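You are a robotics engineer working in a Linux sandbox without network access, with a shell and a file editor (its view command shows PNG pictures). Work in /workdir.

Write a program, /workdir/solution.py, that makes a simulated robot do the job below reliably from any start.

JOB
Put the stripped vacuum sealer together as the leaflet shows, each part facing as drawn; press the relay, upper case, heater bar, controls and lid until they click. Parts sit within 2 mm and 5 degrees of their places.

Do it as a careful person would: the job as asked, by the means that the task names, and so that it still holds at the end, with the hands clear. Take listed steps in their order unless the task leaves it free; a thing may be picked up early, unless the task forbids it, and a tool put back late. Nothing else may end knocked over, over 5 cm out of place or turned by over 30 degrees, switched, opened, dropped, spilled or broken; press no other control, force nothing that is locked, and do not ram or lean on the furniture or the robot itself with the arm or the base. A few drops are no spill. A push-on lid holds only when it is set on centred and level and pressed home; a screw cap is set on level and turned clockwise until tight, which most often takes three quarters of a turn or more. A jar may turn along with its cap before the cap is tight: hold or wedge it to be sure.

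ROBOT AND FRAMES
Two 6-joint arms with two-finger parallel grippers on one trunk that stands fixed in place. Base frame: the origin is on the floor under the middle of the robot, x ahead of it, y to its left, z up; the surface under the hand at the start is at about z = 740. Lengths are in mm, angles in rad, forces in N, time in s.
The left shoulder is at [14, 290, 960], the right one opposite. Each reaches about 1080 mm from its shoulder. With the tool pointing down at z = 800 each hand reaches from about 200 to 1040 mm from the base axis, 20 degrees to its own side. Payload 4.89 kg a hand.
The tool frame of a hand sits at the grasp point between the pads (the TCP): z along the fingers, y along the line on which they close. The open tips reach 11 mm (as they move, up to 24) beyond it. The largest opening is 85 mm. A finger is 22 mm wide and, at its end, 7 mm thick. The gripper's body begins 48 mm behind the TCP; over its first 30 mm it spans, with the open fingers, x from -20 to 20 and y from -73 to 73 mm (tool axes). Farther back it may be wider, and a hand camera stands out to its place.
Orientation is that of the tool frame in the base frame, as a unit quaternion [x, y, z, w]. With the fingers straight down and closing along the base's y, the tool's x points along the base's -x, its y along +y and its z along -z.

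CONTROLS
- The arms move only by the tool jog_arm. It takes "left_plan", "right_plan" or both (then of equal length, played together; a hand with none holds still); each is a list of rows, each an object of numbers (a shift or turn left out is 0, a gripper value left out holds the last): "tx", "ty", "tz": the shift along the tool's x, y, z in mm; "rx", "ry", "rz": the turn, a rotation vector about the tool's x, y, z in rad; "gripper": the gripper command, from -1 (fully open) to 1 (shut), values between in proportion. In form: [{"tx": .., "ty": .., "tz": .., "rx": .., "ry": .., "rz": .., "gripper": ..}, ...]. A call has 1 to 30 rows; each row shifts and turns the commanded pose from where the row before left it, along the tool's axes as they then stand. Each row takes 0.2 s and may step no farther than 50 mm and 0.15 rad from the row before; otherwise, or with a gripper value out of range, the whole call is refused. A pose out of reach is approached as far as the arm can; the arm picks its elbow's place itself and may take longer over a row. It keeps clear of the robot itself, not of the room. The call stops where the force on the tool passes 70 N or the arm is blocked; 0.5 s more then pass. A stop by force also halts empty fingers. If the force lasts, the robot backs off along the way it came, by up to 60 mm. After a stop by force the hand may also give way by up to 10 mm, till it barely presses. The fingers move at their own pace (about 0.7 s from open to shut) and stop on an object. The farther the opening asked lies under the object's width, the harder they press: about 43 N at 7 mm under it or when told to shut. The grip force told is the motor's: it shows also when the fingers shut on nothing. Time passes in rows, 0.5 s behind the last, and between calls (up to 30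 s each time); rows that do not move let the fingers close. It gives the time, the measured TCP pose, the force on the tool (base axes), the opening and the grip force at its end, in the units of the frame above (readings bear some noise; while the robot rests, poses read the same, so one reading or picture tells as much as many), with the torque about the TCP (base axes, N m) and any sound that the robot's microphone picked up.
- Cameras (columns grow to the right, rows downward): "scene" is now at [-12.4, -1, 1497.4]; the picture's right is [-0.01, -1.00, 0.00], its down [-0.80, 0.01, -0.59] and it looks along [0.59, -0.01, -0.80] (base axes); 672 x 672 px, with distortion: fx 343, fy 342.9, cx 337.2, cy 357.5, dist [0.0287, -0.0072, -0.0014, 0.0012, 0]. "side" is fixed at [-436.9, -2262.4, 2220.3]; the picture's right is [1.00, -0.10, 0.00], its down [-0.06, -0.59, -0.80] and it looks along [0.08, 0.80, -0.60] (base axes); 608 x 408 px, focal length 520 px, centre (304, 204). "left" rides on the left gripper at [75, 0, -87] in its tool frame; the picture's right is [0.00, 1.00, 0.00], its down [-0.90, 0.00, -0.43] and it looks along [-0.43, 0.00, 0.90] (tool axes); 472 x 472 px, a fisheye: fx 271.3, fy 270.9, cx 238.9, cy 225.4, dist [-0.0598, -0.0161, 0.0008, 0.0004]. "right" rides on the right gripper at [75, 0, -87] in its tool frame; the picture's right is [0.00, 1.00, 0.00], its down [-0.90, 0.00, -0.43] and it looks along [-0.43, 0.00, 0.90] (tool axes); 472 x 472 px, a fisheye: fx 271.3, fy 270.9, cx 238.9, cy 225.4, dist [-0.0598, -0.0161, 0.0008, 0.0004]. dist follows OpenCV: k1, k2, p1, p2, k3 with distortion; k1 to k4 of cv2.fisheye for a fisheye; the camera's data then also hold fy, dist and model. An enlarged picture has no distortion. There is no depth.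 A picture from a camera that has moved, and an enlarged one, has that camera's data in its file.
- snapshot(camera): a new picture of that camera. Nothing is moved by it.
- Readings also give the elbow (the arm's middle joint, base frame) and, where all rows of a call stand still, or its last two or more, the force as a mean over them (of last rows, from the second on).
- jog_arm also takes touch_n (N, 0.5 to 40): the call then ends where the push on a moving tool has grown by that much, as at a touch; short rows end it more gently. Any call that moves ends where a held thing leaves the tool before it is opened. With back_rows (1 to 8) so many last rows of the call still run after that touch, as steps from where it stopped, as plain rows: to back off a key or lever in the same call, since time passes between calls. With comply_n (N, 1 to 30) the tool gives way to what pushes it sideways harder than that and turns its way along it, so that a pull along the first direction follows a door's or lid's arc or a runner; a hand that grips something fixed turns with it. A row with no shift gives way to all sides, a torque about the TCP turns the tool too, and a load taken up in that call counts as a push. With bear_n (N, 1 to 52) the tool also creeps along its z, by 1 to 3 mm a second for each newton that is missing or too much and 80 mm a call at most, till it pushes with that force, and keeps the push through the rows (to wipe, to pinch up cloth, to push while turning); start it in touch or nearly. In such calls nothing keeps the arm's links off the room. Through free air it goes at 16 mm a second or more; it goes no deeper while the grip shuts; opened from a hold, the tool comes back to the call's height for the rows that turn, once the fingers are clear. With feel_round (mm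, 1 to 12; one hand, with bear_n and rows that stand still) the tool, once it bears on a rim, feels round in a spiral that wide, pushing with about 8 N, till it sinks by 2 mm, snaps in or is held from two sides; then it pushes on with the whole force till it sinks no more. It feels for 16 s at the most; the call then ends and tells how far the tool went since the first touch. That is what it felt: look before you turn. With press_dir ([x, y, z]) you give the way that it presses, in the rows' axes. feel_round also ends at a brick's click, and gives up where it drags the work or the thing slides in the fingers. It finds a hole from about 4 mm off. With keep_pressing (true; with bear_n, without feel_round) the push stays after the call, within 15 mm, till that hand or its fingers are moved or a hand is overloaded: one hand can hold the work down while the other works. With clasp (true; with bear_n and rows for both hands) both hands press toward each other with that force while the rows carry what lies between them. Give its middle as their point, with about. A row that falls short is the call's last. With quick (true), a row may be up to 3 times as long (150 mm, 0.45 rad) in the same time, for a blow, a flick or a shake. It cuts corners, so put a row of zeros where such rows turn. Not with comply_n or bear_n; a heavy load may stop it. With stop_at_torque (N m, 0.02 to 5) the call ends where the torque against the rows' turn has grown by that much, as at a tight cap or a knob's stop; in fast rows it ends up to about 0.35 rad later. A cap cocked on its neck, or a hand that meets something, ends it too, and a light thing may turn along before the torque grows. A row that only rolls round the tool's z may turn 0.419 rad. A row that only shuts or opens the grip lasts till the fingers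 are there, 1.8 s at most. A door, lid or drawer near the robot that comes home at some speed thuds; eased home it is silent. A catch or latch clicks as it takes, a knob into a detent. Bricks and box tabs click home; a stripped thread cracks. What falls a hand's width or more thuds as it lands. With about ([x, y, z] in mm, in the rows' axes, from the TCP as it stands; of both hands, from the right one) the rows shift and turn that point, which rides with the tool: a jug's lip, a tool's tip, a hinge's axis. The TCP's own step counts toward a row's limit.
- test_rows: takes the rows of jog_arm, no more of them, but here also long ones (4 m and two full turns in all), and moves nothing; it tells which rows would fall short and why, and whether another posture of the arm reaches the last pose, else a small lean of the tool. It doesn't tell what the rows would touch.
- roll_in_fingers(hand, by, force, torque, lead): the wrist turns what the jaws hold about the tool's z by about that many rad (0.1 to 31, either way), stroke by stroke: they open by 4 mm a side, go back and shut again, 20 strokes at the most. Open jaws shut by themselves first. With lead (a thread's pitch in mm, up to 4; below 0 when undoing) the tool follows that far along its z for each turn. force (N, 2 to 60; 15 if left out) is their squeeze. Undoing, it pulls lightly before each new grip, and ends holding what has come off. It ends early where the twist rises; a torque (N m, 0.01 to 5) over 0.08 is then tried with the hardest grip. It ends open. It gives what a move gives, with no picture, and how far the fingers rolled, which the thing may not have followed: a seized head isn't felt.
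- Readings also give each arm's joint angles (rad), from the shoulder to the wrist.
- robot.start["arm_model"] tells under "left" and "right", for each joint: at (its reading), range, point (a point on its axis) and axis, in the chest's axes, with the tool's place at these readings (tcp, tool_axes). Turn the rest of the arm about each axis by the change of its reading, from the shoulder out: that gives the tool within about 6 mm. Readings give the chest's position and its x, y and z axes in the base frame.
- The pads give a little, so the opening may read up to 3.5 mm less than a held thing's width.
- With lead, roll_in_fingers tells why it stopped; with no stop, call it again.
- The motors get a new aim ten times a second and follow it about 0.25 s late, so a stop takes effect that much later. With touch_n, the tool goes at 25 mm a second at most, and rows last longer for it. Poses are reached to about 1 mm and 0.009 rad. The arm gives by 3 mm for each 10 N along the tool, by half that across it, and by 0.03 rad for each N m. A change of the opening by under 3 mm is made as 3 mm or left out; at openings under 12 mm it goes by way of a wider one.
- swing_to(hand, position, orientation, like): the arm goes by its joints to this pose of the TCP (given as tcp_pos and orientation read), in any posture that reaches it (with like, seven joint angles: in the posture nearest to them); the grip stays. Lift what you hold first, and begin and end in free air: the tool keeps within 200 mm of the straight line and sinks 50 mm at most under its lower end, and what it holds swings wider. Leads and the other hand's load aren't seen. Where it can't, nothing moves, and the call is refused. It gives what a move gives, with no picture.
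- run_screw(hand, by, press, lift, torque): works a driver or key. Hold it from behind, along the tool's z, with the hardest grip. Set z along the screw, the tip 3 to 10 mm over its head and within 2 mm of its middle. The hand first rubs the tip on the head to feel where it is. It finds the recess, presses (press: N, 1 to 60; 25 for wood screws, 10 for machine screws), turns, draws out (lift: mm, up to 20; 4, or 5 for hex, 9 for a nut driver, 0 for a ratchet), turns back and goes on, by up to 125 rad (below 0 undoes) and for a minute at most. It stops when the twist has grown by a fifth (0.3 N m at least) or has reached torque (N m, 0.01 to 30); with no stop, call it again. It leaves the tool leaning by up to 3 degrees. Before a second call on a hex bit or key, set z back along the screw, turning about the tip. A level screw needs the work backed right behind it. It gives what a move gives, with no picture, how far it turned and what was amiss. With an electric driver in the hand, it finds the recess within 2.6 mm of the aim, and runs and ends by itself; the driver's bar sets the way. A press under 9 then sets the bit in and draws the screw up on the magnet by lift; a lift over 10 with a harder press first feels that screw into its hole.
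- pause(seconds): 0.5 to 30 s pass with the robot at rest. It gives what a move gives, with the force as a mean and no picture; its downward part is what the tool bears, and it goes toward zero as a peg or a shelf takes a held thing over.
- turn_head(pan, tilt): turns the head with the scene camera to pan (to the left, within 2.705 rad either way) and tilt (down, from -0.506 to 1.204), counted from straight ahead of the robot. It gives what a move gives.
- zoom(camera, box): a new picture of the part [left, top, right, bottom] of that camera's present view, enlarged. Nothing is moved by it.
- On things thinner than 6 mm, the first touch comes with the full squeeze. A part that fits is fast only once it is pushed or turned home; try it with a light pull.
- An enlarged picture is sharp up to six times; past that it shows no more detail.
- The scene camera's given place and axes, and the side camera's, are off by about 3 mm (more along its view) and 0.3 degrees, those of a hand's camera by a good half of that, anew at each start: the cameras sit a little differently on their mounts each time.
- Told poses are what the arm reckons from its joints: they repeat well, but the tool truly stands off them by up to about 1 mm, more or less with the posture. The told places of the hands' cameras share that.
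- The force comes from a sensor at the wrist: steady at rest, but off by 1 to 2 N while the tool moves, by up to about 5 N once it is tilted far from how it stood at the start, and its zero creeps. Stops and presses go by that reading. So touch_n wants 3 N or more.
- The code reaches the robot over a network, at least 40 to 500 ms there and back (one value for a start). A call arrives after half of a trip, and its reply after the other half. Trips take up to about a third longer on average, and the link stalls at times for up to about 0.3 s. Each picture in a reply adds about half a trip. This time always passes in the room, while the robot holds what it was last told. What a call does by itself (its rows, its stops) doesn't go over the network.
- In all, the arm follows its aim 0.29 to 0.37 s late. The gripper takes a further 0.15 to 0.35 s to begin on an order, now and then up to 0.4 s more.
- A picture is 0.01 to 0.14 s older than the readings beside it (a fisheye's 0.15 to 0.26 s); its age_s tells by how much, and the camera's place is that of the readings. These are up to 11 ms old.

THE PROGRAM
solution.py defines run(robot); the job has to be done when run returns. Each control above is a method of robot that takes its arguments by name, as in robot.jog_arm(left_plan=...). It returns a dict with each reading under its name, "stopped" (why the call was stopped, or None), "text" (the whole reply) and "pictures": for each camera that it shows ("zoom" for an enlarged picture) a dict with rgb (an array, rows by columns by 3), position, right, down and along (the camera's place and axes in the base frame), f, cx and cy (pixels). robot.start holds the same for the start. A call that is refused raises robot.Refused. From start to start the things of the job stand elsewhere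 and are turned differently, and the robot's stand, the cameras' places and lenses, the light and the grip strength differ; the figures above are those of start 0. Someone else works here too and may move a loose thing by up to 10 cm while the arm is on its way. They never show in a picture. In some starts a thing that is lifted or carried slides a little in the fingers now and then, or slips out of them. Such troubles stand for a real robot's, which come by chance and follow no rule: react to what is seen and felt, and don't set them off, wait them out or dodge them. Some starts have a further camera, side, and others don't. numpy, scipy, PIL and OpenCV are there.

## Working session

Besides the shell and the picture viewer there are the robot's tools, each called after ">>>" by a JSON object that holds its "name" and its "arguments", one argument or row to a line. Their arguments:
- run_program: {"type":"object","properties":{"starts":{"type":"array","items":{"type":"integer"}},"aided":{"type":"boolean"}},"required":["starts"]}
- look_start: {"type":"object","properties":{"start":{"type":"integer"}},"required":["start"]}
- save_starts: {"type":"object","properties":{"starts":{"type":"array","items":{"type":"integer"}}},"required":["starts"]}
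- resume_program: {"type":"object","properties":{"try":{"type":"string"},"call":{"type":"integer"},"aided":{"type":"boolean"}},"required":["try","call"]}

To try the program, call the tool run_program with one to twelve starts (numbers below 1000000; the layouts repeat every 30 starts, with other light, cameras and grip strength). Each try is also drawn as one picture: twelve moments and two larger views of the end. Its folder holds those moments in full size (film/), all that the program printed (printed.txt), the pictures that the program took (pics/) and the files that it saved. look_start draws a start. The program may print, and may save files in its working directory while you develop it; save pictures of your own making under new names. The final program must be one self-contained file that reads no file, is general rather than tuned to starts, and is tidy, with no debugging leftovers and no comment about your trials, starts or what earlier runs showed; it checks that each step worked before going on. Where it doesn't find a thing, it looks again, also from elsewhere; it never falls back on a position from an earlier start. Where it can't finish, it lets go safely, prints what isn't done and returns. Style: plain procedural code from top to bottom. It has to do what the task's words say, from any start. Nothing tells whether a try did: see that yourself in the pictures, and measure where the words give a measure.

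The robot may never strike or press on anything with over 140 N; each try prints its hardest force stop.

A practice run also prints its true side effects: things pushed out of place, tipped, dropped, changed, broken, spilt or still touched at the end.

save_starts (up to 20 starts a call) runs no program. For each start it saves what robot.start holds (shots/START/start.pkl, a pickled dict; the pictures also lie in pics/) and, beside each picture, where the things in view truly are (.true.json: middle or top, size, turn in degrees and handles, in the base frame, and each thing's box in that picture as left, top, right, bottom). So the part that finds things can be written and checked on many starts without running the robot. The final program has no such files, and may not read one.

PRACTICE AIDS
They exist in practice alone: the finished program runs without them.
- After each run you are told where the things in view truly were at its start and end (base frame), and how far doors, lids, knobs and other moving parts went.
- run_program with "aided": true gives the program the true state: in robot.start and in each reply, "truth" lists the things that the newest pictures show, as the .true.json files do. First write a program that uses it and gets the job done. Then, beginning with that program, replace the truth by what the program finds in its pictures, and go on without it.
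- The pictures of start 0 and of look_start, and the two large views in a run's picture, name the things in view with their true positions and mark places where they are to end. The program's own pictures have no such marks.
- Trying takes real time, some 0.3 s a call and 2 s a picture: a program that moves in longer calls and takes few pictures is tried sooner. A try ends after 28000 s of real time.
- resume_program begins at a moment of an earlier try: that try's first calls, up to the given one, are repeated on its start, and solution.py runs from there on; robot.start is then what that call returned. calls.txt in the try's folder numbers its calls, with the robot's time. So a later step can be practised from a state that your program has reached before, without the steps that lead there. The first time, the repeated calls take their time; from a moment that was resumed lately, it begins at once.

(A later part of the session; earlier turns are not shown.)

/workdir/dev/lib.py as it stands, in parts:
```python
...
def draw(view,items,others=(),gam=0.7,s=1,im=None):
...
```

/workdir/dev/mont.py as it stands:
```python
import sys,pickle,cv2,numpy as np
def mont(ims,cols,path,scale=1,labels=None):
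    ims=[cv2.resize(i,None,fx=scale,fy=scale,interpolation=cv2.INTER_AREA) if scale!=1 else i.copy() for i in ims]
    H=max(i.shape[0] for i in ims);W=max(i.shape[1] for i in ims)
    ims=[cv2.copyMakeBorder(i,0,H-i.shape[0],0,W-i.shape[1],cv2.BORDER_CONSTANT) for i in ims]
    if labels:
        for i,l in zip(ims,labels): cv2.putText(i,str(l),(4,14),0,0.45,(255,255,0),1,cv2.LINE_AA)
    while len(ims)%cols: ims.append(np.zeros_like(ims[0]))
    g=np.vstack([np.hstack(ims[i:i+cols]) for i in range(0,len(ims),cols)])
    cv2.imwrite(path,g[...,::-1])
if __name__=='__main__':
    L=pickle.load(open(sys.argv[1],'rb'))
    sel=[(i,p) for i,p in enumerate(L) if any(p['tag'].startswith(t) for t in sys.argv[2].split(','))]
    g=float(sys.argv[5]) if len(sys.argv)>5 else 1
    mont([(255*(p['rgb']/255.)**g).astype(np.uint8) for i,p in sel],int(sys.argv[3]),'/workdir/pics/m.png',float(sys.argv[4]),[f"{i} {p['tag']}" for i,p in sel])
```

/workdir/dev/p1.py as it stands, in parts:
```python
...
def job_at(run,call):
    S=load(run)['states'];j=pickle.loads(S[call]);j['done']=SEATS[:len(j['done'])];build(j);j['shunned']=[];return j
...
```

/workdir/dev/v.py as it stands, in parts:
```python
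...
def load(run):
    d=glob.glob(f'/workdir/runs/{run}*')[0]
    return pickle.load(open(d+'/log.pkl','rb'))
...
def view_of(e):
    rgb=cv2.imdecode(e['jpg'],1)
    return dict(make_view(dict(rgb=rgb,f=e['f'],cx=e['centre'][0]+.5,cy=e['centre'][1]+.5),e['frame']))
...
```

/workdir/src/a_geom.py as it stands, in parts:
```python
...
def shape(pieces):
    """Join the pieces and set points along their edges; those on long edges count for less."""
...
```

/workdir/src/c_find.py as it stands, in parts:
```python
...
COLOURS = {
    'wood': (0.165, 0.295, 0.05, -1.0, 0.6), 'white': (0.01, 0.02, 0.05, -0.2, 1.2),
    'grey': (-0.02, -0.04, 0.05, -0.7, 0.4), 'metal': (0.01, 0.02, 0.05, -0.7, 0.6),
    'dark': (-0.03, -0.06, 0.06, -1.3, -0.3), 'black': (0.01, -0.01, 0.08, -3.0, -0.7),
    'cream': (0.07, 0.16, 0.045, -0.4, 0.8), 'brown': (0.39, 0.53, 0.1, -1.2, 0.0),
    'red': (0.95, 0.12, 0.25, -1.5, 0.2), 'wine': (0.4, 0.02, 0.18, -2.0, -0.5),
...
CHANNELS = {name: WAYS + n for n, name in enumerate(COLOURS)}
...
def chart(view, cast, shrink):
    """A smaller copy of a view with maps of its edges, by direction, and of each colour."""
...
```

```bash
cd /workdir && cat src/g_seat.py dev/hook.py dev/ed.py dev/res.py dev/s.py dev/p1.py dev/w3.py dev/v.py dev/build.sh
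```

```text
# ---------------------------------------------------------------- fitting parts
# A seat: the part, where its foot is at home in the lower case's frame, how far it goes in, and whether it clicks.

SEATS = [dict(kind=kind, place=np.array(place, float), depth=depth, clicks=clicks) for kind, place, depth, clicks in [
    ('valve', (90, 40, 6), 6, False), ('pump', (0, 40, 6), 6, False), ('transformer', (-94, 40, 6), 6, False),
    ('pipe', (60, 40, 33), 8, False),
    ('filter', (100, -25, 6), 6, False), ('relay', (48, -25, 6), 6, True), ('board', (-52, -25, 11), 8, False),
    ('upper case', (0, 0, 20), 8, True),
    ('tray', (0, -21, 34), 8, False), ('heater', (0, -55, 34), 8, True),
    ('gasket', (0, -21, 38), 10, False),
    ('knob', (-97, 42, 62), 10, True), ('catch', (-129, -30, 34), 8, True), ('catch', (129, -30, 34), 8, True),
    ('blue key', (102, 42, 57), 5, True), ('orange key', (67, 42, 57), 5, True), ('green key', (32, 42, 57), 5, True),
    ('display', (-30, 42, 56.5), 5.5, True),
    ('lid', (0, -30.4, 35.6), 6.4, True),
]]
BLUNT = ('tray', 'gasket')
TOPS = {'pump': [(30, 0, 35)], 'upper case': [(0, 40.5, RIDGE)], 'tray': [(-82, 0, 14), (82, 0, 14)],
        'gasket': [(-90, 0, 12), (90, 0, 12)]}
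PRESS = 34


def build(job):
    """The shape of the sealer as far as it is put together."""
    pieces = SHAPES['lower case']
    for seat in job['done']:
        if seat['kind'] == 'upper case':
            pieces = [block(0, 0, 280, 132, 0, 20, 'dark')]
        pieces = pieces + [moved(piece, seat['place']) for piece in SHAPES[seat['kind']]]
    job['built'] = dict(shape(pieces), symmetry=1)


def sight_case(job):
    """Look at the case from near by; this also shows how far off the head's camera is."""
    case = job['case']
    seen = middle_of(job, case)
    yaw = heading(case['pose'][:3, 1])
    _, hand, tool = min(((unease(job, hand, tool), hand, tool) for hand in SIDE for tool in (
        tool_pose(seen + 170 * UP, yaw + flip) for flip in (0, np.pi))), key=lambda option: option[0])
    hover(job, hand, tool)
    locate(job, hand, case, 28)
    off = (seen - middle_of(job, case))[:2]
    if np.linalg.norm(job['slant'] + off) < 28:
        job['slant'] = job['slant'] + off
        for thing in placed_things(job, case):
            thing['pose'] = pose((*-off, 0)) @ thing['pose']
    job['case_sighted'] = True


def refit_case(job, views, others, reach):
    """Draw the case's pose onto the views; gives the share of its edges that they bear out."""
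    frame, merit = refine(views, job['built'], job['case']['pose'], (reach, reach, 0, 0, 0, reach ** 2 / 600), others)
    job['case']['pose'] = flat(*frame[:2, 3], TABLE, heading(frame[:3, 0]))
    return merit


def refit_load(job, views):
    """See whether the held part has slid in the fingers; the freer a slide is, the better it has to fit."""
    load = job['load']
    tool, pitch = here(job, load['hand']), 5 / load['model']['size'].max()
    fits = [refine(views, load['model'], gripped(job), (x, 0.3, z, 0.002, turn, 0.003), [fingers(job, load['hand'])],
                   tool[:3, :3]) for x, z, turn in ((0.3, 0.3, 0.002), (0.3, 8, pitch), (6, 8, pitch))]
    best = np.argmax(np.array([merit for _, merit in fits]) - (0, 0.12, 0.22))
    if best:
        load['held'] = inverse(tool) @ fits[best][0]


def seated_tool(job, seat):
    """The tool pose that puts the held part at home, turned the way that suits the arm."""
    load, now = job['load'], aimed(job, job['load']['hand'])
    return min((home @ inverse(load['held']) for home in homes(job, seat)), key=lambda tool: unease(
        job, load['hand'], tool) + 1.5 * np.linalg.norm(spin_of(tool @ inverse(now))))


def still_to_go(job, seat):
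    """How far the held part is above its seat."""
    return gripped(job)[2, 3] - TABLE - seat['place'][2]


def line_up(job, seat):
    """Look at the part and its seat together, and bring the one straight over the other."""
    load = job['load']
    hand, model = load['hand'], load['model']
    views = study(job, hand, model, raised(gripped(job), -seat['depth'] / 2), 14)
    refit_load(job, views)
    if seat['kind'] != 'upper case':
        refit_case(job, views, [fingers(job, hand), (model, gripped(job))], 1.8)
    trim(job, hand, raised(seated_tool(job, seat), still_to_go(job, seat)), load['held'][:3, 3])


def bring_over(job, seat):
    """Carry the held part over the case, make sure that the case is there, and lower the part to just above its seat."""
    load = job['load']
    hand, model = load['hand'], load['model']
    aside = -110 * job['case']['pose'][:3, 1] * (seat['kind'] == 'upper case')
    up, over = flight(job, hand, pose(aside) @ seated_tool(job, seat))
    travel(job, hand, [up, over], settle=True)
    view = look(job, hand, carry(job['case']['pose'], seat['place'][None]), 110)
    if refit_case(job, [view], [fingers(job, hand), (model, gripped(job))], 4) < 0.35:
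        lose(job, job['case'], 'is not where it was seen')
    tool = seated_tool(job, seat)
    if aside.any():
        travel(job, hand, [raised(tool, still_to_go(job, seat))])
    travel(job, hand, [raised(tool, seat['depth'] + 5)], pace=3, settle=True, touch_n=6)


def sink(job, seat, force):
    shift(job, job['load']['hand'], -UP * (still_to_go(job, seat) + 6 + force / 2), pace=1, touch_n=force)
    return still_to_go(job, seat)


def tuck_in(job, seat):
    """For a long part without lead-in: dip one end into the recess, feel for its sides, slide to its end and lower the rest."""
    load = job['load']
    tool, foot, dip = seated_tool(job, seat), load['held'][:3, 3], 0.05
    rise = dip * load['model']['size'][0] / 2
    steps = [(-1.5, 0, 7 + rise, dip), (-1.5, 0, 1 + rise, dip), (-1.5, 1.6, 1 + rise, dip), (-1.5, -1.6, 1 + rise, dip),
             (-1.5, 0, 1 + rise, dip), (1.3, 0, 1 + rise, dip), (1.3, 0, rise / 2, dip / 2), (1, 0, 0.5, 0)]
    frames = [tool @ nudge(np.eye(4), foot, np.array([x, y, -up, 0, -pitch, 0])) for x, y, up, pitch in steps]
    move(job, load['hand'], frames, pace=0.6, touch_n=15)


def insert(job, seat):
    """Lower the held part into its seat, press it home and let go."""
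    hand, clicks = job['load']['hand'], job['clicks']
    bring_over(job, seat)
    for attempt in range(4):
        line_up(job, seat)
        if seat['kind'] in BLUNT:
            tuck_in(job, seat)
        left = sink(job, seat, 10)
        if left > seat['depth'] - 2 and attempt:
            jog(job, hand, [{}] * 3, bear_n=12, feel_round=3)
            left = still_to_go(job, seat)
        if left < seat['depth'] - 1 and job['clicks'] == clicks and (seat['clicks'] or left > 0.8):
            left = sink(job, seat, PRESS if seat['clicks'] else 20)
        if left < 2.4 or job['clicks'] > clicks:
            release(job, 3.5 if seat['kind'] == 'lid' else 8)
            shift(job, hand, 25 * UP)
            return
        travel(job, hand, [raised(aimed(job, hand), seat['depth'] + 5 - left)], pace=4, settle=True)
    raise Hitch(f'the {seat["kind"]} did not go into its seat')


def press(job, hand, seat, top):
    """Push on a point of a part in its seat with the shut fingertips; gives how far it stands proud."""
    point = carry(job['case']['pose'], seat['place'] + top)
    tool = grasp_pose(point, yaw_and_tilt(aimed(job, hand))[0], 0, 0)
    grip(job, hand, 0)
    travel(job, hand, [raised(tool, 20), raised(tool, 11)], settle=True)
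    move(job, hand, [raised(tool, -20 if seat['clicks'] else -8)], pace=1, touch_n=40 if seat['clicks'] else 8)
    proud = here(job, hand)[2, 3] - tool[2, 3]
    move(job, hand, [raised(tool, 20)])
    return proud


def prove(job, hand, thing, seat, clicks):
    """Make sure that a part is home: by its click, or by feeling its height if it makes none."""
    if job['clicks'] > clicks:
        return
    model = MODELS[seat['kind']]
    heights = [press(job, hand, seat, top) for top in TOPS.get(seat['kind'], [(0, 0, model['size'][2])])]
    level = max(np.abs(heights)) < 2
    if job['clicks'] > clicks or (level and not seat['clicks']):
        return
    if min(heights) < -4:
        lose(job, thing, 'is not in its seat')
    home = min(homes(job, seat), key=lambda frame: np.linalg.norm(spin_of(frame @ inverse(thing['pose']))))
    thing['pose'] = raised(home, max(np.mean(heights), 0))
    if max(heights) < 1 and thing['kind'] in PLAIN:
        thing['pose'] = thing['pose'] @ nudge(np.eye(4), model['middle'], np.r_[0, 0, 0, np.pi, 0, 0])
    raise Hitch(f'the {thing["kind"]} is not home')


def recover(job, thing, seat):
    """After a hitch: get clear, find again what is lost, and put down what is held."""
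    for hand in SIDE:
        if not job['parked'].get(hand):
            shift(job, hand, UP * max(TABLE + 150 - here(job, hand)[2, 3], 0))
    if job['load'] and width(job, job['load']['hand']) < job['load']['width'] - 1.5:
        job['load'] = None
    for place in ('high', 'aside', 'high'):
        if job['case']['pose'] is None or (thing['pose'] is None and not job['load']):
            survey(job, place, thing)
            job['case_sighted'] = False
    if job['load'] and job['case']['pose'] is not None:
        put_down(job, seat)


def fit_part(job, seat):
    """Fetch, stand up and fit one part, starting afresh after each hitch; tells whether it is in."""
    thing = max((thing for thing in job['loose'] if thing['kind'] == seat['kind']),
                key=lambda thing: thing['pose'] is not None)
    job['shunned'], job['refuted'], hitched = [], [], False
    for _ in range(12):
        try:
            if hitched or thing['pose'] is None or job['case']['pose'] is None:
                hitched = False
                recover(job, thing, seat)
            if thing['pose'] is None or job['case']['pose'] is None:
                return False
            if not job['case_sighted']:
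                sight_case(job)
            plan = take(job, thing, seat)
            if plan['purpose'] != 'seat':
                put_down(job, seat, plan['purpose'] == 'turn')
                continue
            clicks = job['clicks']
            insert(job, seat)
            prove(job, plan['hand'], thing, seat, clicks)
            job['loose'] = [other for other in job['loose'] if other is not thing]
            job['done'].append(seat)
            build(job)
            return True
        except Hitch as hitch:
            print(f'{hitch}; trying again')
            hitched = True
    return False


def begin(robot):
    job = dict(robot=robot, read=dict(robot.start), mount={}, cast={}, lens={}, parked={}, clicks=0, load=None,
               slant=np.zeros(2), clutter=np.zeros((1, 1)), done=[], refuted=[], shunned=[], case_sighted=False,
               case=dict(kind='lower case', pose=None), loose=[dict(kind=seat['kind'], pose=None) for seat in SEATS])
    job['aim'] = {hand: here(job, hand)[:3, :3] for hand in SIDE}
    build(job)
    robot.turn_head(pan=0, tilt=0.9)
    for hand in SIDE:
        park(job, hand, 'high')
        calibrate(job, hand)
    job['lens']['scene'] = robot.snapshot(camera='scene')['pictures']['scene']
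    survey(job)
    return job


def run(robot):
    job = begin(robot)
    for seat in SEATS:
        if not fit_part(job, seat):
            break
    for hand in SIDE:
        park(job, hand, 'aside')
    missing = [seat['kind'] for seat in SEATS[len(job['done']):]]
    print('Not fitted: ' + ', '.join(missing) if missing else 'The sealer is put together.')


# ======== dev instrumentation
import pickle as _pk, time as _tm, traceback as _tb, sys as _sys
np.set_printoptions(precision=2, suppress=True, linewidth=250)
_L = open('log.txt', 'w', buffering=1); _V = []; _J = {}; _T0 = _tm.time()
def _log(*a): print(*a, file=_L)
def _p(F):
    if F is None: return None
    return '[%.1f %.1f %.1f | %.1f %.1f %.1f]' % (*F[:3, 3], *np.degrees(Rotation.from_matrix(F[:3, :3]).as_euler('xyz')))
def _wrap(name, after=None, before=None):
    f = globals()[name]
    def g(*a, **k):
        if before: before(*a, **k)
        r = f(*a, **k)
        if after: after(r, *a, **k)
        return r
    globals()[name] = g
_N = [0]
class _Rob:
    def __init__(s, r): s._r = r; s.start = r.start; s.Refused = r.Refused
    def __getattr__(s, n):
        def g(*a, **k):
            _N[0] += 1
            r = getattr(s._r, n)(*a, **k)
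            if r.get('truth'): _J['truth'] = r['truth']
            return r
        return g
def _ajog(r, job, hand, rows, **o):
    R = job['read']; F = here(job, hand); y, t = yaw_and_tilt(F)
    txt = [l for l in R['text'].split('\n') if not l.startswith(('left_', 'right_', 't:', 'chest', 'head', 'truth')) and l.strip() and 'joints allow' not in l]
    txt = ['TOUCH' + l[14:18] if 'changed by as much' in l else l for l in txt]
    _log('   #%d t%.0f %s n%d %s -> %s y%.1f t%.1f F%s w%.1f/%.0f %s' % (_N[0], R['t'], hand[0], len(rows), o or '', F[:3, 3].round(1), np.degrees(y), np.degrees(t), R[hand + '_contact_force'], R[hand + '_width'], R[hand + '_gripper_force'], ' | '.join(txt)[:600]))
_wrap('jog', _ajog)
def _who():
    f = _sys._getframe(3)
    return f.f_back.f_code.co_name if f.f_code.co_name == 'study' else f.f_code.co_name
def _aview(v, *a, **k):
    v['id'] = len(_V); v['fits'] = []
    _V.append(dict(id=v['id'], tag=_who() + ':' + _J.get('kind', ''), jpg=cv2.imencode('.png' if v['rgb'].shape[0] < 500 else '.jpg', v['rgb'])[1], frame=v['frame'], f=v['f'], centre=v['centre'], fits=v['fits'], truth=_J.get('truth'), call=_N[0], done=len(_J['job']['done'])))
    if len(a) > 1 and a[1] in SIDE: _V[-1].update(tool=here(a[0], a[1]), width=width(a[0], a[1]), hand=a[1])
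_wrap('look', _aview); _wrap('head_view', _aview)
def _afit(r, views, model, frame, *a):
    nm = ([k for k, m in MODELS.items() if m is model] + ['built' if 'symmetry' in model else 'gasket' if model['size'][0] > 199 else 'hand'])[0]
    f = _sys._getframe(2)
    while f.f_code.co_name in ('<genexpr>', 'g'): f = f.f_back
    who = f.f_code.co_name
    for v in views: v['fits'].append((nm, frame, r[0], r[1], who))
    _log('     best v%d %s %s m%.2f d%s' % (views[0]['id'], who, nm, r[1], _p(pose(carry(r[0], model['middle']) - carry(frame, model['middle']), (r[0] @ inverse(frame))[:3, :3]))))
_wrap('refine', _afit)
def _asight(r, view, sheet, model, *a, **k):
    if _sys._getframe(2).f_code.co_name != 'survey': _log('     sightings v%d' % view['id'], ['%.2f' % x for x, _ in r])
_wrap('sightings', _asight)
def _asurvey(r, job, *a):
    _log(' survey', a[:1], '; '.join('%s %s' % (t['kind'], None if t['pose'] is None else '%.2f %s' % (t['rating'], middle_of(job, t)[:2].round())) for t in [job['case'], *job['loose']]))
    _V[-1].update(things=[(t['kind'], t['pose']) for t in placed_things(job)], clutter=job['clutter'])
_wrap('survey', _asurvey)
_wrap('build', None, lambda job: _J.update(job=job))
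_wrap('calibrate', lambda r, job, hand: _log(' calibrate', hand, r, _p(job['mount'][hand]), job['cast'][hand]))
_wrap('locate', lambda r, job, hand, thing, reach: _log('  located', thing['kind'], _p(thing['pose']), middle_of(job, thing)))
_wrap('best_plan', lambda r, *a: _log('  plan', *{k: (round(float(v), 1) if isinstance(v, float) else v) for k, v in r.items() if k != 'hold'}.values()))
_wrap('take', lambda r, job, *a: _log('  held', _p(job['load']['held']), 'vs plan', _p(job['load']['held'] @ r['hold'])))
_wrap('still_to_go', lambda r, job, seat: _sys._getframe(2).f_code.co_name in ('insert', 'sink') and _J.get('stg') != _N[0] and (_J.update(stg=_N[0]) or _log('      to go %.1f' % r, 'off', (inverse(job['case']['pose']) @ gripped(job))[:2, 3] - seat['place'][:2])))
_wrap('press', lambda r, *a: _log('  proud %.1f' % r))
_wrap('corner_cuts', lambda r, *a: r > 0 and _J.get('cut') != round(r, 2) and (_J.update(cut=round(r, 2)) or _log('     cuts %.2f' % r)))
def _bpart(job, seat):
    _J['kind'] = seat['kind']; _log('== %s (call %d, %.0f s real)' % (seat['kind'], _N[0], _tm.time() - _T0))
    _J.setdefault('states', {})[_N[0]] = _pk.dumps({k: v for k, v in job.items() if k not in ('robot', 'read', 'built')})
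_wrap('fit_part', None, _bpart)
_hinit = Hitch.__init__
Hitch.__init__ = lambda s, m: (_log(' HITCH', m), _hinit(s, m))[1]
_run = run
def run(robot):
    try:
        _run(_Rob(robot))
    except Exception:
        _log(_tb.format_exc()); print(_tb.format_exc()[-1200:])
    _log('end %.0f s real, %d calls, %d views' % (_tm.time() - _T0, _N[0], len(_V)))
    _pk.dump(dict(views=_V, states=_J.get('states')), open('log.pkl', 'wb'))
def sub(f,a,b,n=1):
    f='/workdir/'+f;s=open(f).read()
    assert s.count(a)==n,(f,a,s.count(a))
    open(f,'w').write(s.replace(a,b))
def between(f,a,b,new):
    f='/workdir/'+f;s=open(f).read();i=s.index(a);j=s.index(b,i) if b else len(s)
    open(f,'w').write(s[:i]+new+s[j:])
A,B,C,D,T,F,G,H='src/a_geom.py','src/b_parts.py','src/c_find.py','src/d_hand.py','src/e_table.py','src/f_pick.py','src/g_seat.py','dev/hook.py'
# usage: res.py RUN CALL [extra.py ...]  -> solution.py that resumes from the saved job state
import sys,glob,pickle,base64,zlib,subprocess,numpy as np
run,call=sys.argv[1],int(sys.argv[2])
S=pickle.load(open(glob.glob(f'/workdir/runs/{run}*')[0]+'/log.pkl','rb'))['states']
st=pickle.loads(S[call])
for k,l in st['lens'].items(): st['lens'][k]=dict(l,rgb=l['rgb'].shape)
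b=base64.b64encode(zlib.compress(pickle.dumps(st))).decode()
extra=f'''
import base64 as _b64, zlib as _zl
def begin(robot):
    job = _pk.loads(_zl.decompress(_b64.b64decode("{b}")))
    for l in job['lens'].values(): l['rgb'] = np.zeros(l['rgb'], np.uint8)
    job.update(robot=robot, read=dict(robot.start), done=SEATS[:len(job['done'])])
    _N[0] = {call}
    for k, v in globals().get('DEFAULTS', {{}}).items(): job.setdefault(k, v)
    build(job)
    return job
'''+''.join(open(f).read() for f in sys.argv[3:])
subprocess.run(['/workdir/dev/build.sh'])
open('/workdir/solution.py','a').write(extra)
print(sorted(S))
import sys,glob,re
for d in sorted(glob.glob(f'/workdir/runs/{sys.argv[1]}*')):
    print('#',d.split('/')[-1]);out=''
    for l in open(d+'/log.txt'):
        l=l.rstrip()
        if l.startswith('=='): out+='\n'+re.sub(r' \(call (\d+).*',r'@\1:',l[3:])
        elif 'HITCH' in l: out+=' !'+l[7:60]+'!'
        elif l.startswith('  held'): out+=' T'
        elif l.startswith('  plan') and (float(l.split()[1])>15 or 'seat' not in l): w=l.split();out+=' P%s%s%.0f'%(w[2][0],w[-1][0],float(w[1]))
        elif 'sightings' in l: out+=' s'+'/'.join(re.findall(r"'0\.(\d+)'",l)[:1])
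        elif ' best ' in l: w=l.split();out+=' '+{'refit_case':'C','refit_load':'h'}.get(w[2],w[2][0])+re.search(r'm(\d\.\d+)',l)[1][2:]
        elif 'to go' in l: out+=' >'+l.split()[2]
        elif 'heard' in l: out+=' '+re.search(r'heard: ([^|]*)',l)[1].strip().upper()
        elif 'feel_round' in l: out+=' FEEL'
        elif l.startswith('  proud'): out+=' ['+l.split()[1]+']'
        elif ' cuts ' in l: out+=' k'+l.split()[1]
        elif l.startswith('  inspect'): w=re.findall(r'-?\d+\.\d*',l);out+=' [z%.1f r%.1f,%.1f]'%tuple(float(w[k]) for k in(3,4,5))
        elif l.startswith(' survey'): out+=' SURVEY'+''.join(' no '+x for x in re.findall(r'([a-z ]+) None',l))
        elif l.startswith('end') or 'Error' in l: out+='\n'+l
    print(out)
from v import *
def job_at(run,call):
    S=load(run)['states'];j=pickle.loads(S[call]);j['done']=SEATS[:len(j['done'])];build(j);j['shunned']=[];return j
if __name__=='__main__':
  for run,hand,P,yaw,tilt in (('014_start0','right',(736,-427,812),51,-33),('014_start1','right',(687,-319,764),19.6,53.3),('014_start2','right',(478,-354,823),14.5,44.8),('014_start3','right',(478,-354,823),14.5,44.8)):
    j=job_at(run,18);Tl=tool_pose(P,np.radians(yaw),np.radians(tilt))
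    print(run,'crowd %.0f strain %.0f'%(crowding(j,carry(Tl,hand_points(38))),strain(j,hand,Tl)))
    o=[]
    for seat,th in zip(SEATS,list(j['loose'])):
        p=best_plan(j,th,seat,SIDE);o.append('%s %s%s%.0f'%(th['kind'],p['hand'][0],p['purpose'][0],p['cost']))
        j['loose']=j['loose'][1:]
    print('  ',', '.join(o))
from p1 import *
run=sys.argv[1];V=load(run)['views'];e=V[int(sys.argv[2])];v=view_of(e);j=job_at(run,18)
sheet=chart(v,j['cast']['scene'],2);print(j['slant'],v['rgb'].shape)
c=e['clutter'];print(c.shape)
im=draw(v,[]).copy()
st=cv2.resize((sheet['maps'][CHANNELS['wood'],1:-1,1:-1]*255).astype('u1'),im.shape[1::-1])
cells=grid(NEAR,FAR,CELL,TABLE);ch=c.ravel()
for p,h in zip(project(v,cells[ch>0]),ch[ch>0]): cv2.circle(im,tuple(p.astype(int)),1,(255,int(min(2*h,255)),0),-1)
cv2.imwrite('/workdir/pics/m.png',cv2.resize(np.vstack([im[...,::-1],np.dstack([st]*3)]),None,fx=1,fy=1))
from lib import *
import sys
def load(run):
    d=glob.glob(f'/workdir/runs/{run}*')[0]
    return pickle.load(open(d+'/log.pkl','rb'))
def built(n):
    j=dict(done=SEATS[:n]);build(j);return j['built']
def view_of(e):
    rgb=cv2.imdecode(e['jpg'],1)
    return dict(make_view(dict(rgb=rgb,f=e['f'],cx=e['centre'][0]+.5,cy=e['centre'][1]+.5),e['frame']))
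def show(e,over=True,s=1,gam=0.7):
    v=view_of(e);last={}
    for nm,f0,f1,m,who in e['fits']:
        if nm not in last or who!=last[nm][2] or m>last[nm][1]: last[nm]=(f1,m,who)
    items=[(built(e['done']) if nm=='built' else hand_model(e['width']) if nm=='hand' else MODELS[nm],f) for nm,(f,m,w) in last.items()]
    if 'things' in e: items=[(built(e['done']) if k=='lower case' else MODELS[k],f) for k,f in e['things']]
    im=draw(v,[],s=s,gam=gam)
    if over:
        for i,it in enumerate(items):
            oth=([(hand_model(e['width']),e['tool'])] if 'tool' in e else [])+[o for j,o in enumerate(items) if j!=i and 'tool' in e]
            draw(v,[it],oth,s=s,im=im)
    return im
if __name__=='__main__':
    V=load(sys.argv[1])['views']
    if len(sys.argv)==2: print(' '.join('%d:%s'%(e['id'],e['tag']) for e in V))
    else:
        ids=sys.argv[2].split(',');s=float(sys.argv[4]) if len(sys.argv)>4 else 1
        mont([show(V[int(i.rstrip('r'))],not i.endswith('r'),s) for i in ids],int(sys.argv[3]),'/workdir/pics/m.png',1,['%s %s'%(i,V[int(i.rstrip('r'))]['tag']) for i in ids])
#!/bin/bash
cd /workdir; cat src/*.py > solution.py
if [ "$1" != final ]; then cat dev/hook.py >> solution.py; [ -n "$1" ] && echo "$1" >> solution.py; fi
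python3 -m pyflakes solution.py 2>/dev/null | head; python3 -m py_compile solution.py
```

```bash
cd /workdir/dev && cat lib.py; python3 v.py 016_start6 | cut -c1-200; python3 w3.py 016_start6 4; ls ../runs | tail -12; ls ../shots | head -40
```

```text
import sys,pickle,json,time,glob,os
os.environ['OMP_NUM_THREADS']=os.environ['OPENBLAS_NUM_THREADS']='1'
sys.path.insert(0,'/workdir/dev')
for _f in sorted(glob.glob('/workdir/src/*.py')): exec(compile(open(_f).read(),_f,'exec'))
from mont import mont
np.set_printoptions(precision=2,suppress=True,linewidth=200)
NM={'lower case':'lower case','upper case':'upper case','transformer':'transformer','small pump':'pump','air valve':'valve','air filter':'filter','air pipe':'pipe','control board':'board','drip tray':'tray','oblong gasket':'gasket','relay':'relay','heater bar':'heater','lid catch':'catch','green key top':'green key','orange key top':'orange key'}
def true_pose(t):
    m=MODELS[NM[t['name']]];R=spin((0,0,np.radians(t['yaw'])))
    if t['tilt']>45: R=R@(spin((np.pi/2,0,0)) if t['name']=='relay' else spin((0,np.pi/2,0)))
    return pose((*t['centre'][:2],740))@resting(m,spin_of(R))
def draw(view,items,others=(),gam=0.7,s=1,im=None):
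    if im is None:
        im=(255*(view['rgb']/255.)**gam).astype('u1')
        if s!=1: im=cv2.resize(im,None,fx=s,fy=s,interpolation=cv2.INTER_CUBIC)
    for model,frame in items:
        seen,pts,px,n=edges_in(view,model,frame,others)
        if len(px):
            o,m=match(view,px,n,1.5)
            for p,k in zip(px,m):
                cv2.circle(im,tuple(int(round(x)) for x in ((p+.5)*s-.5)*16),14,(0,255,0) if k>.4 else (255,0,0),-1,cv2.LINE_AA,4)
    return im
0:calibrate: 1:calibrate: 2:calibrate: 3:calibrate: 4:survey: 5:locate:valve 6:locate:valve 7:locate:valve 8:locate:valve 9:locate:valve 10:take:valve 11:bring_over:valve 12:line_up:valve 13:locate:pu
[0. 0.] (917, 2608, 3)
(366, 216)
013_start0
014_start0
014_start1
014_start2
014_start3
015_start0
016_start3
016_start4
016_start5
016_start6
016_start7
016_start8
0
1
2
3
4
5
6
7
8
9
```

View /workdir/pics/m.png

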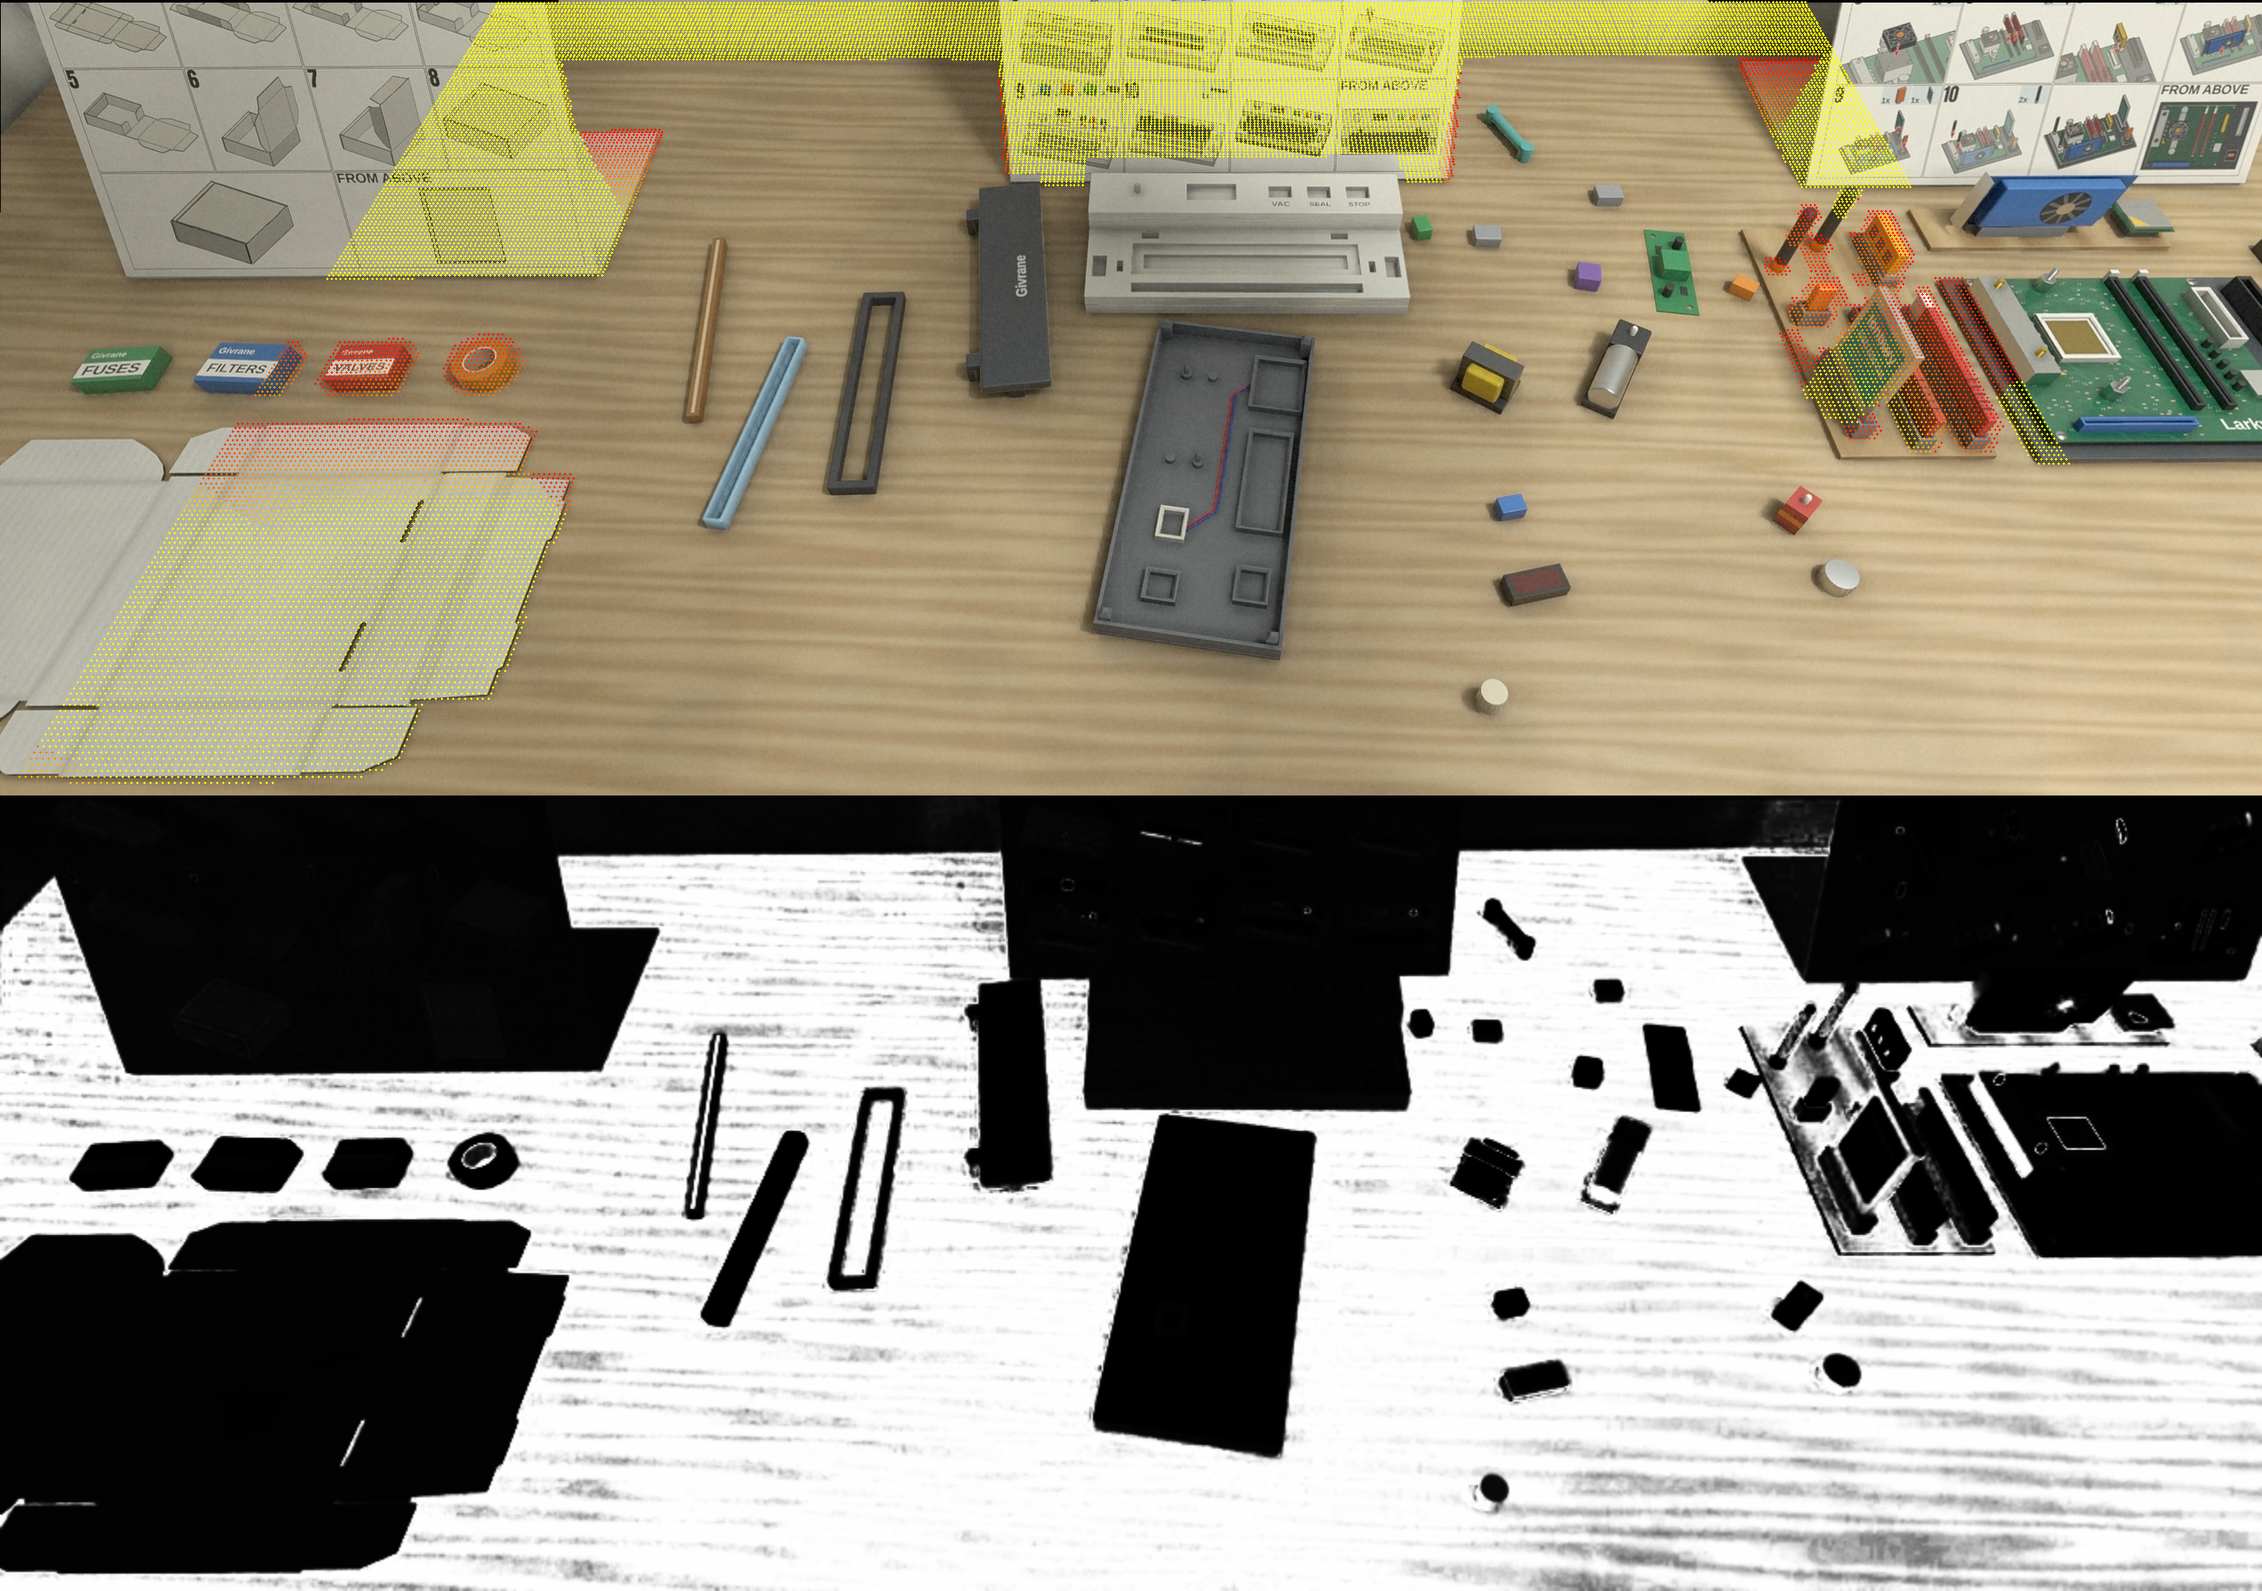

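```bash
cd /workdir/dev && cat > w5.py <<'E'
from p1 import *
ims=[]
for dark in (-1.0,-0.3):
  COLOURS['wood']=(0.165,0.295,0.05,dark,0.6)
  for run in sys.argv[1:]:
    V=load(run)['views'];e=V[4];v=view_of(e);j=job_at(run,18)
    sheet=chart(v,j['cast']['scene'],2)
    st=(sheet['maps'][CHANNELS['wood'],1:-1,1:-1]<0.25)
    ims.append((run,dark,st,v))
n=len(sys.argv)-1;out=[]
for k in range(n):
    a,b,v=ims[k][2],ims[k+n][2],ims[k][3]
    im=cv2.resize(draw(v,[]),a.shape[::-1],interpolation=cv2.INTER_AREA)
    im[b&~a]=(255,0,0);im[a]=im[a]//2
    out.append(im[:400,:1300])
H=max(o.shape[0] for o in out);W=max(o.shape[1] for o in out)
out=[np.pad(o,((0,H-o.shape[0]),(0,W-o.shape[1]),(0,0))) for o in out]
cv2.imwrite('/workdir/pics/m.png',np.vstack(out)[...,::-1])
E
python3 w5.py 016_start6 016_start3 016_start4 016_start7
```

```text
(no output)
```

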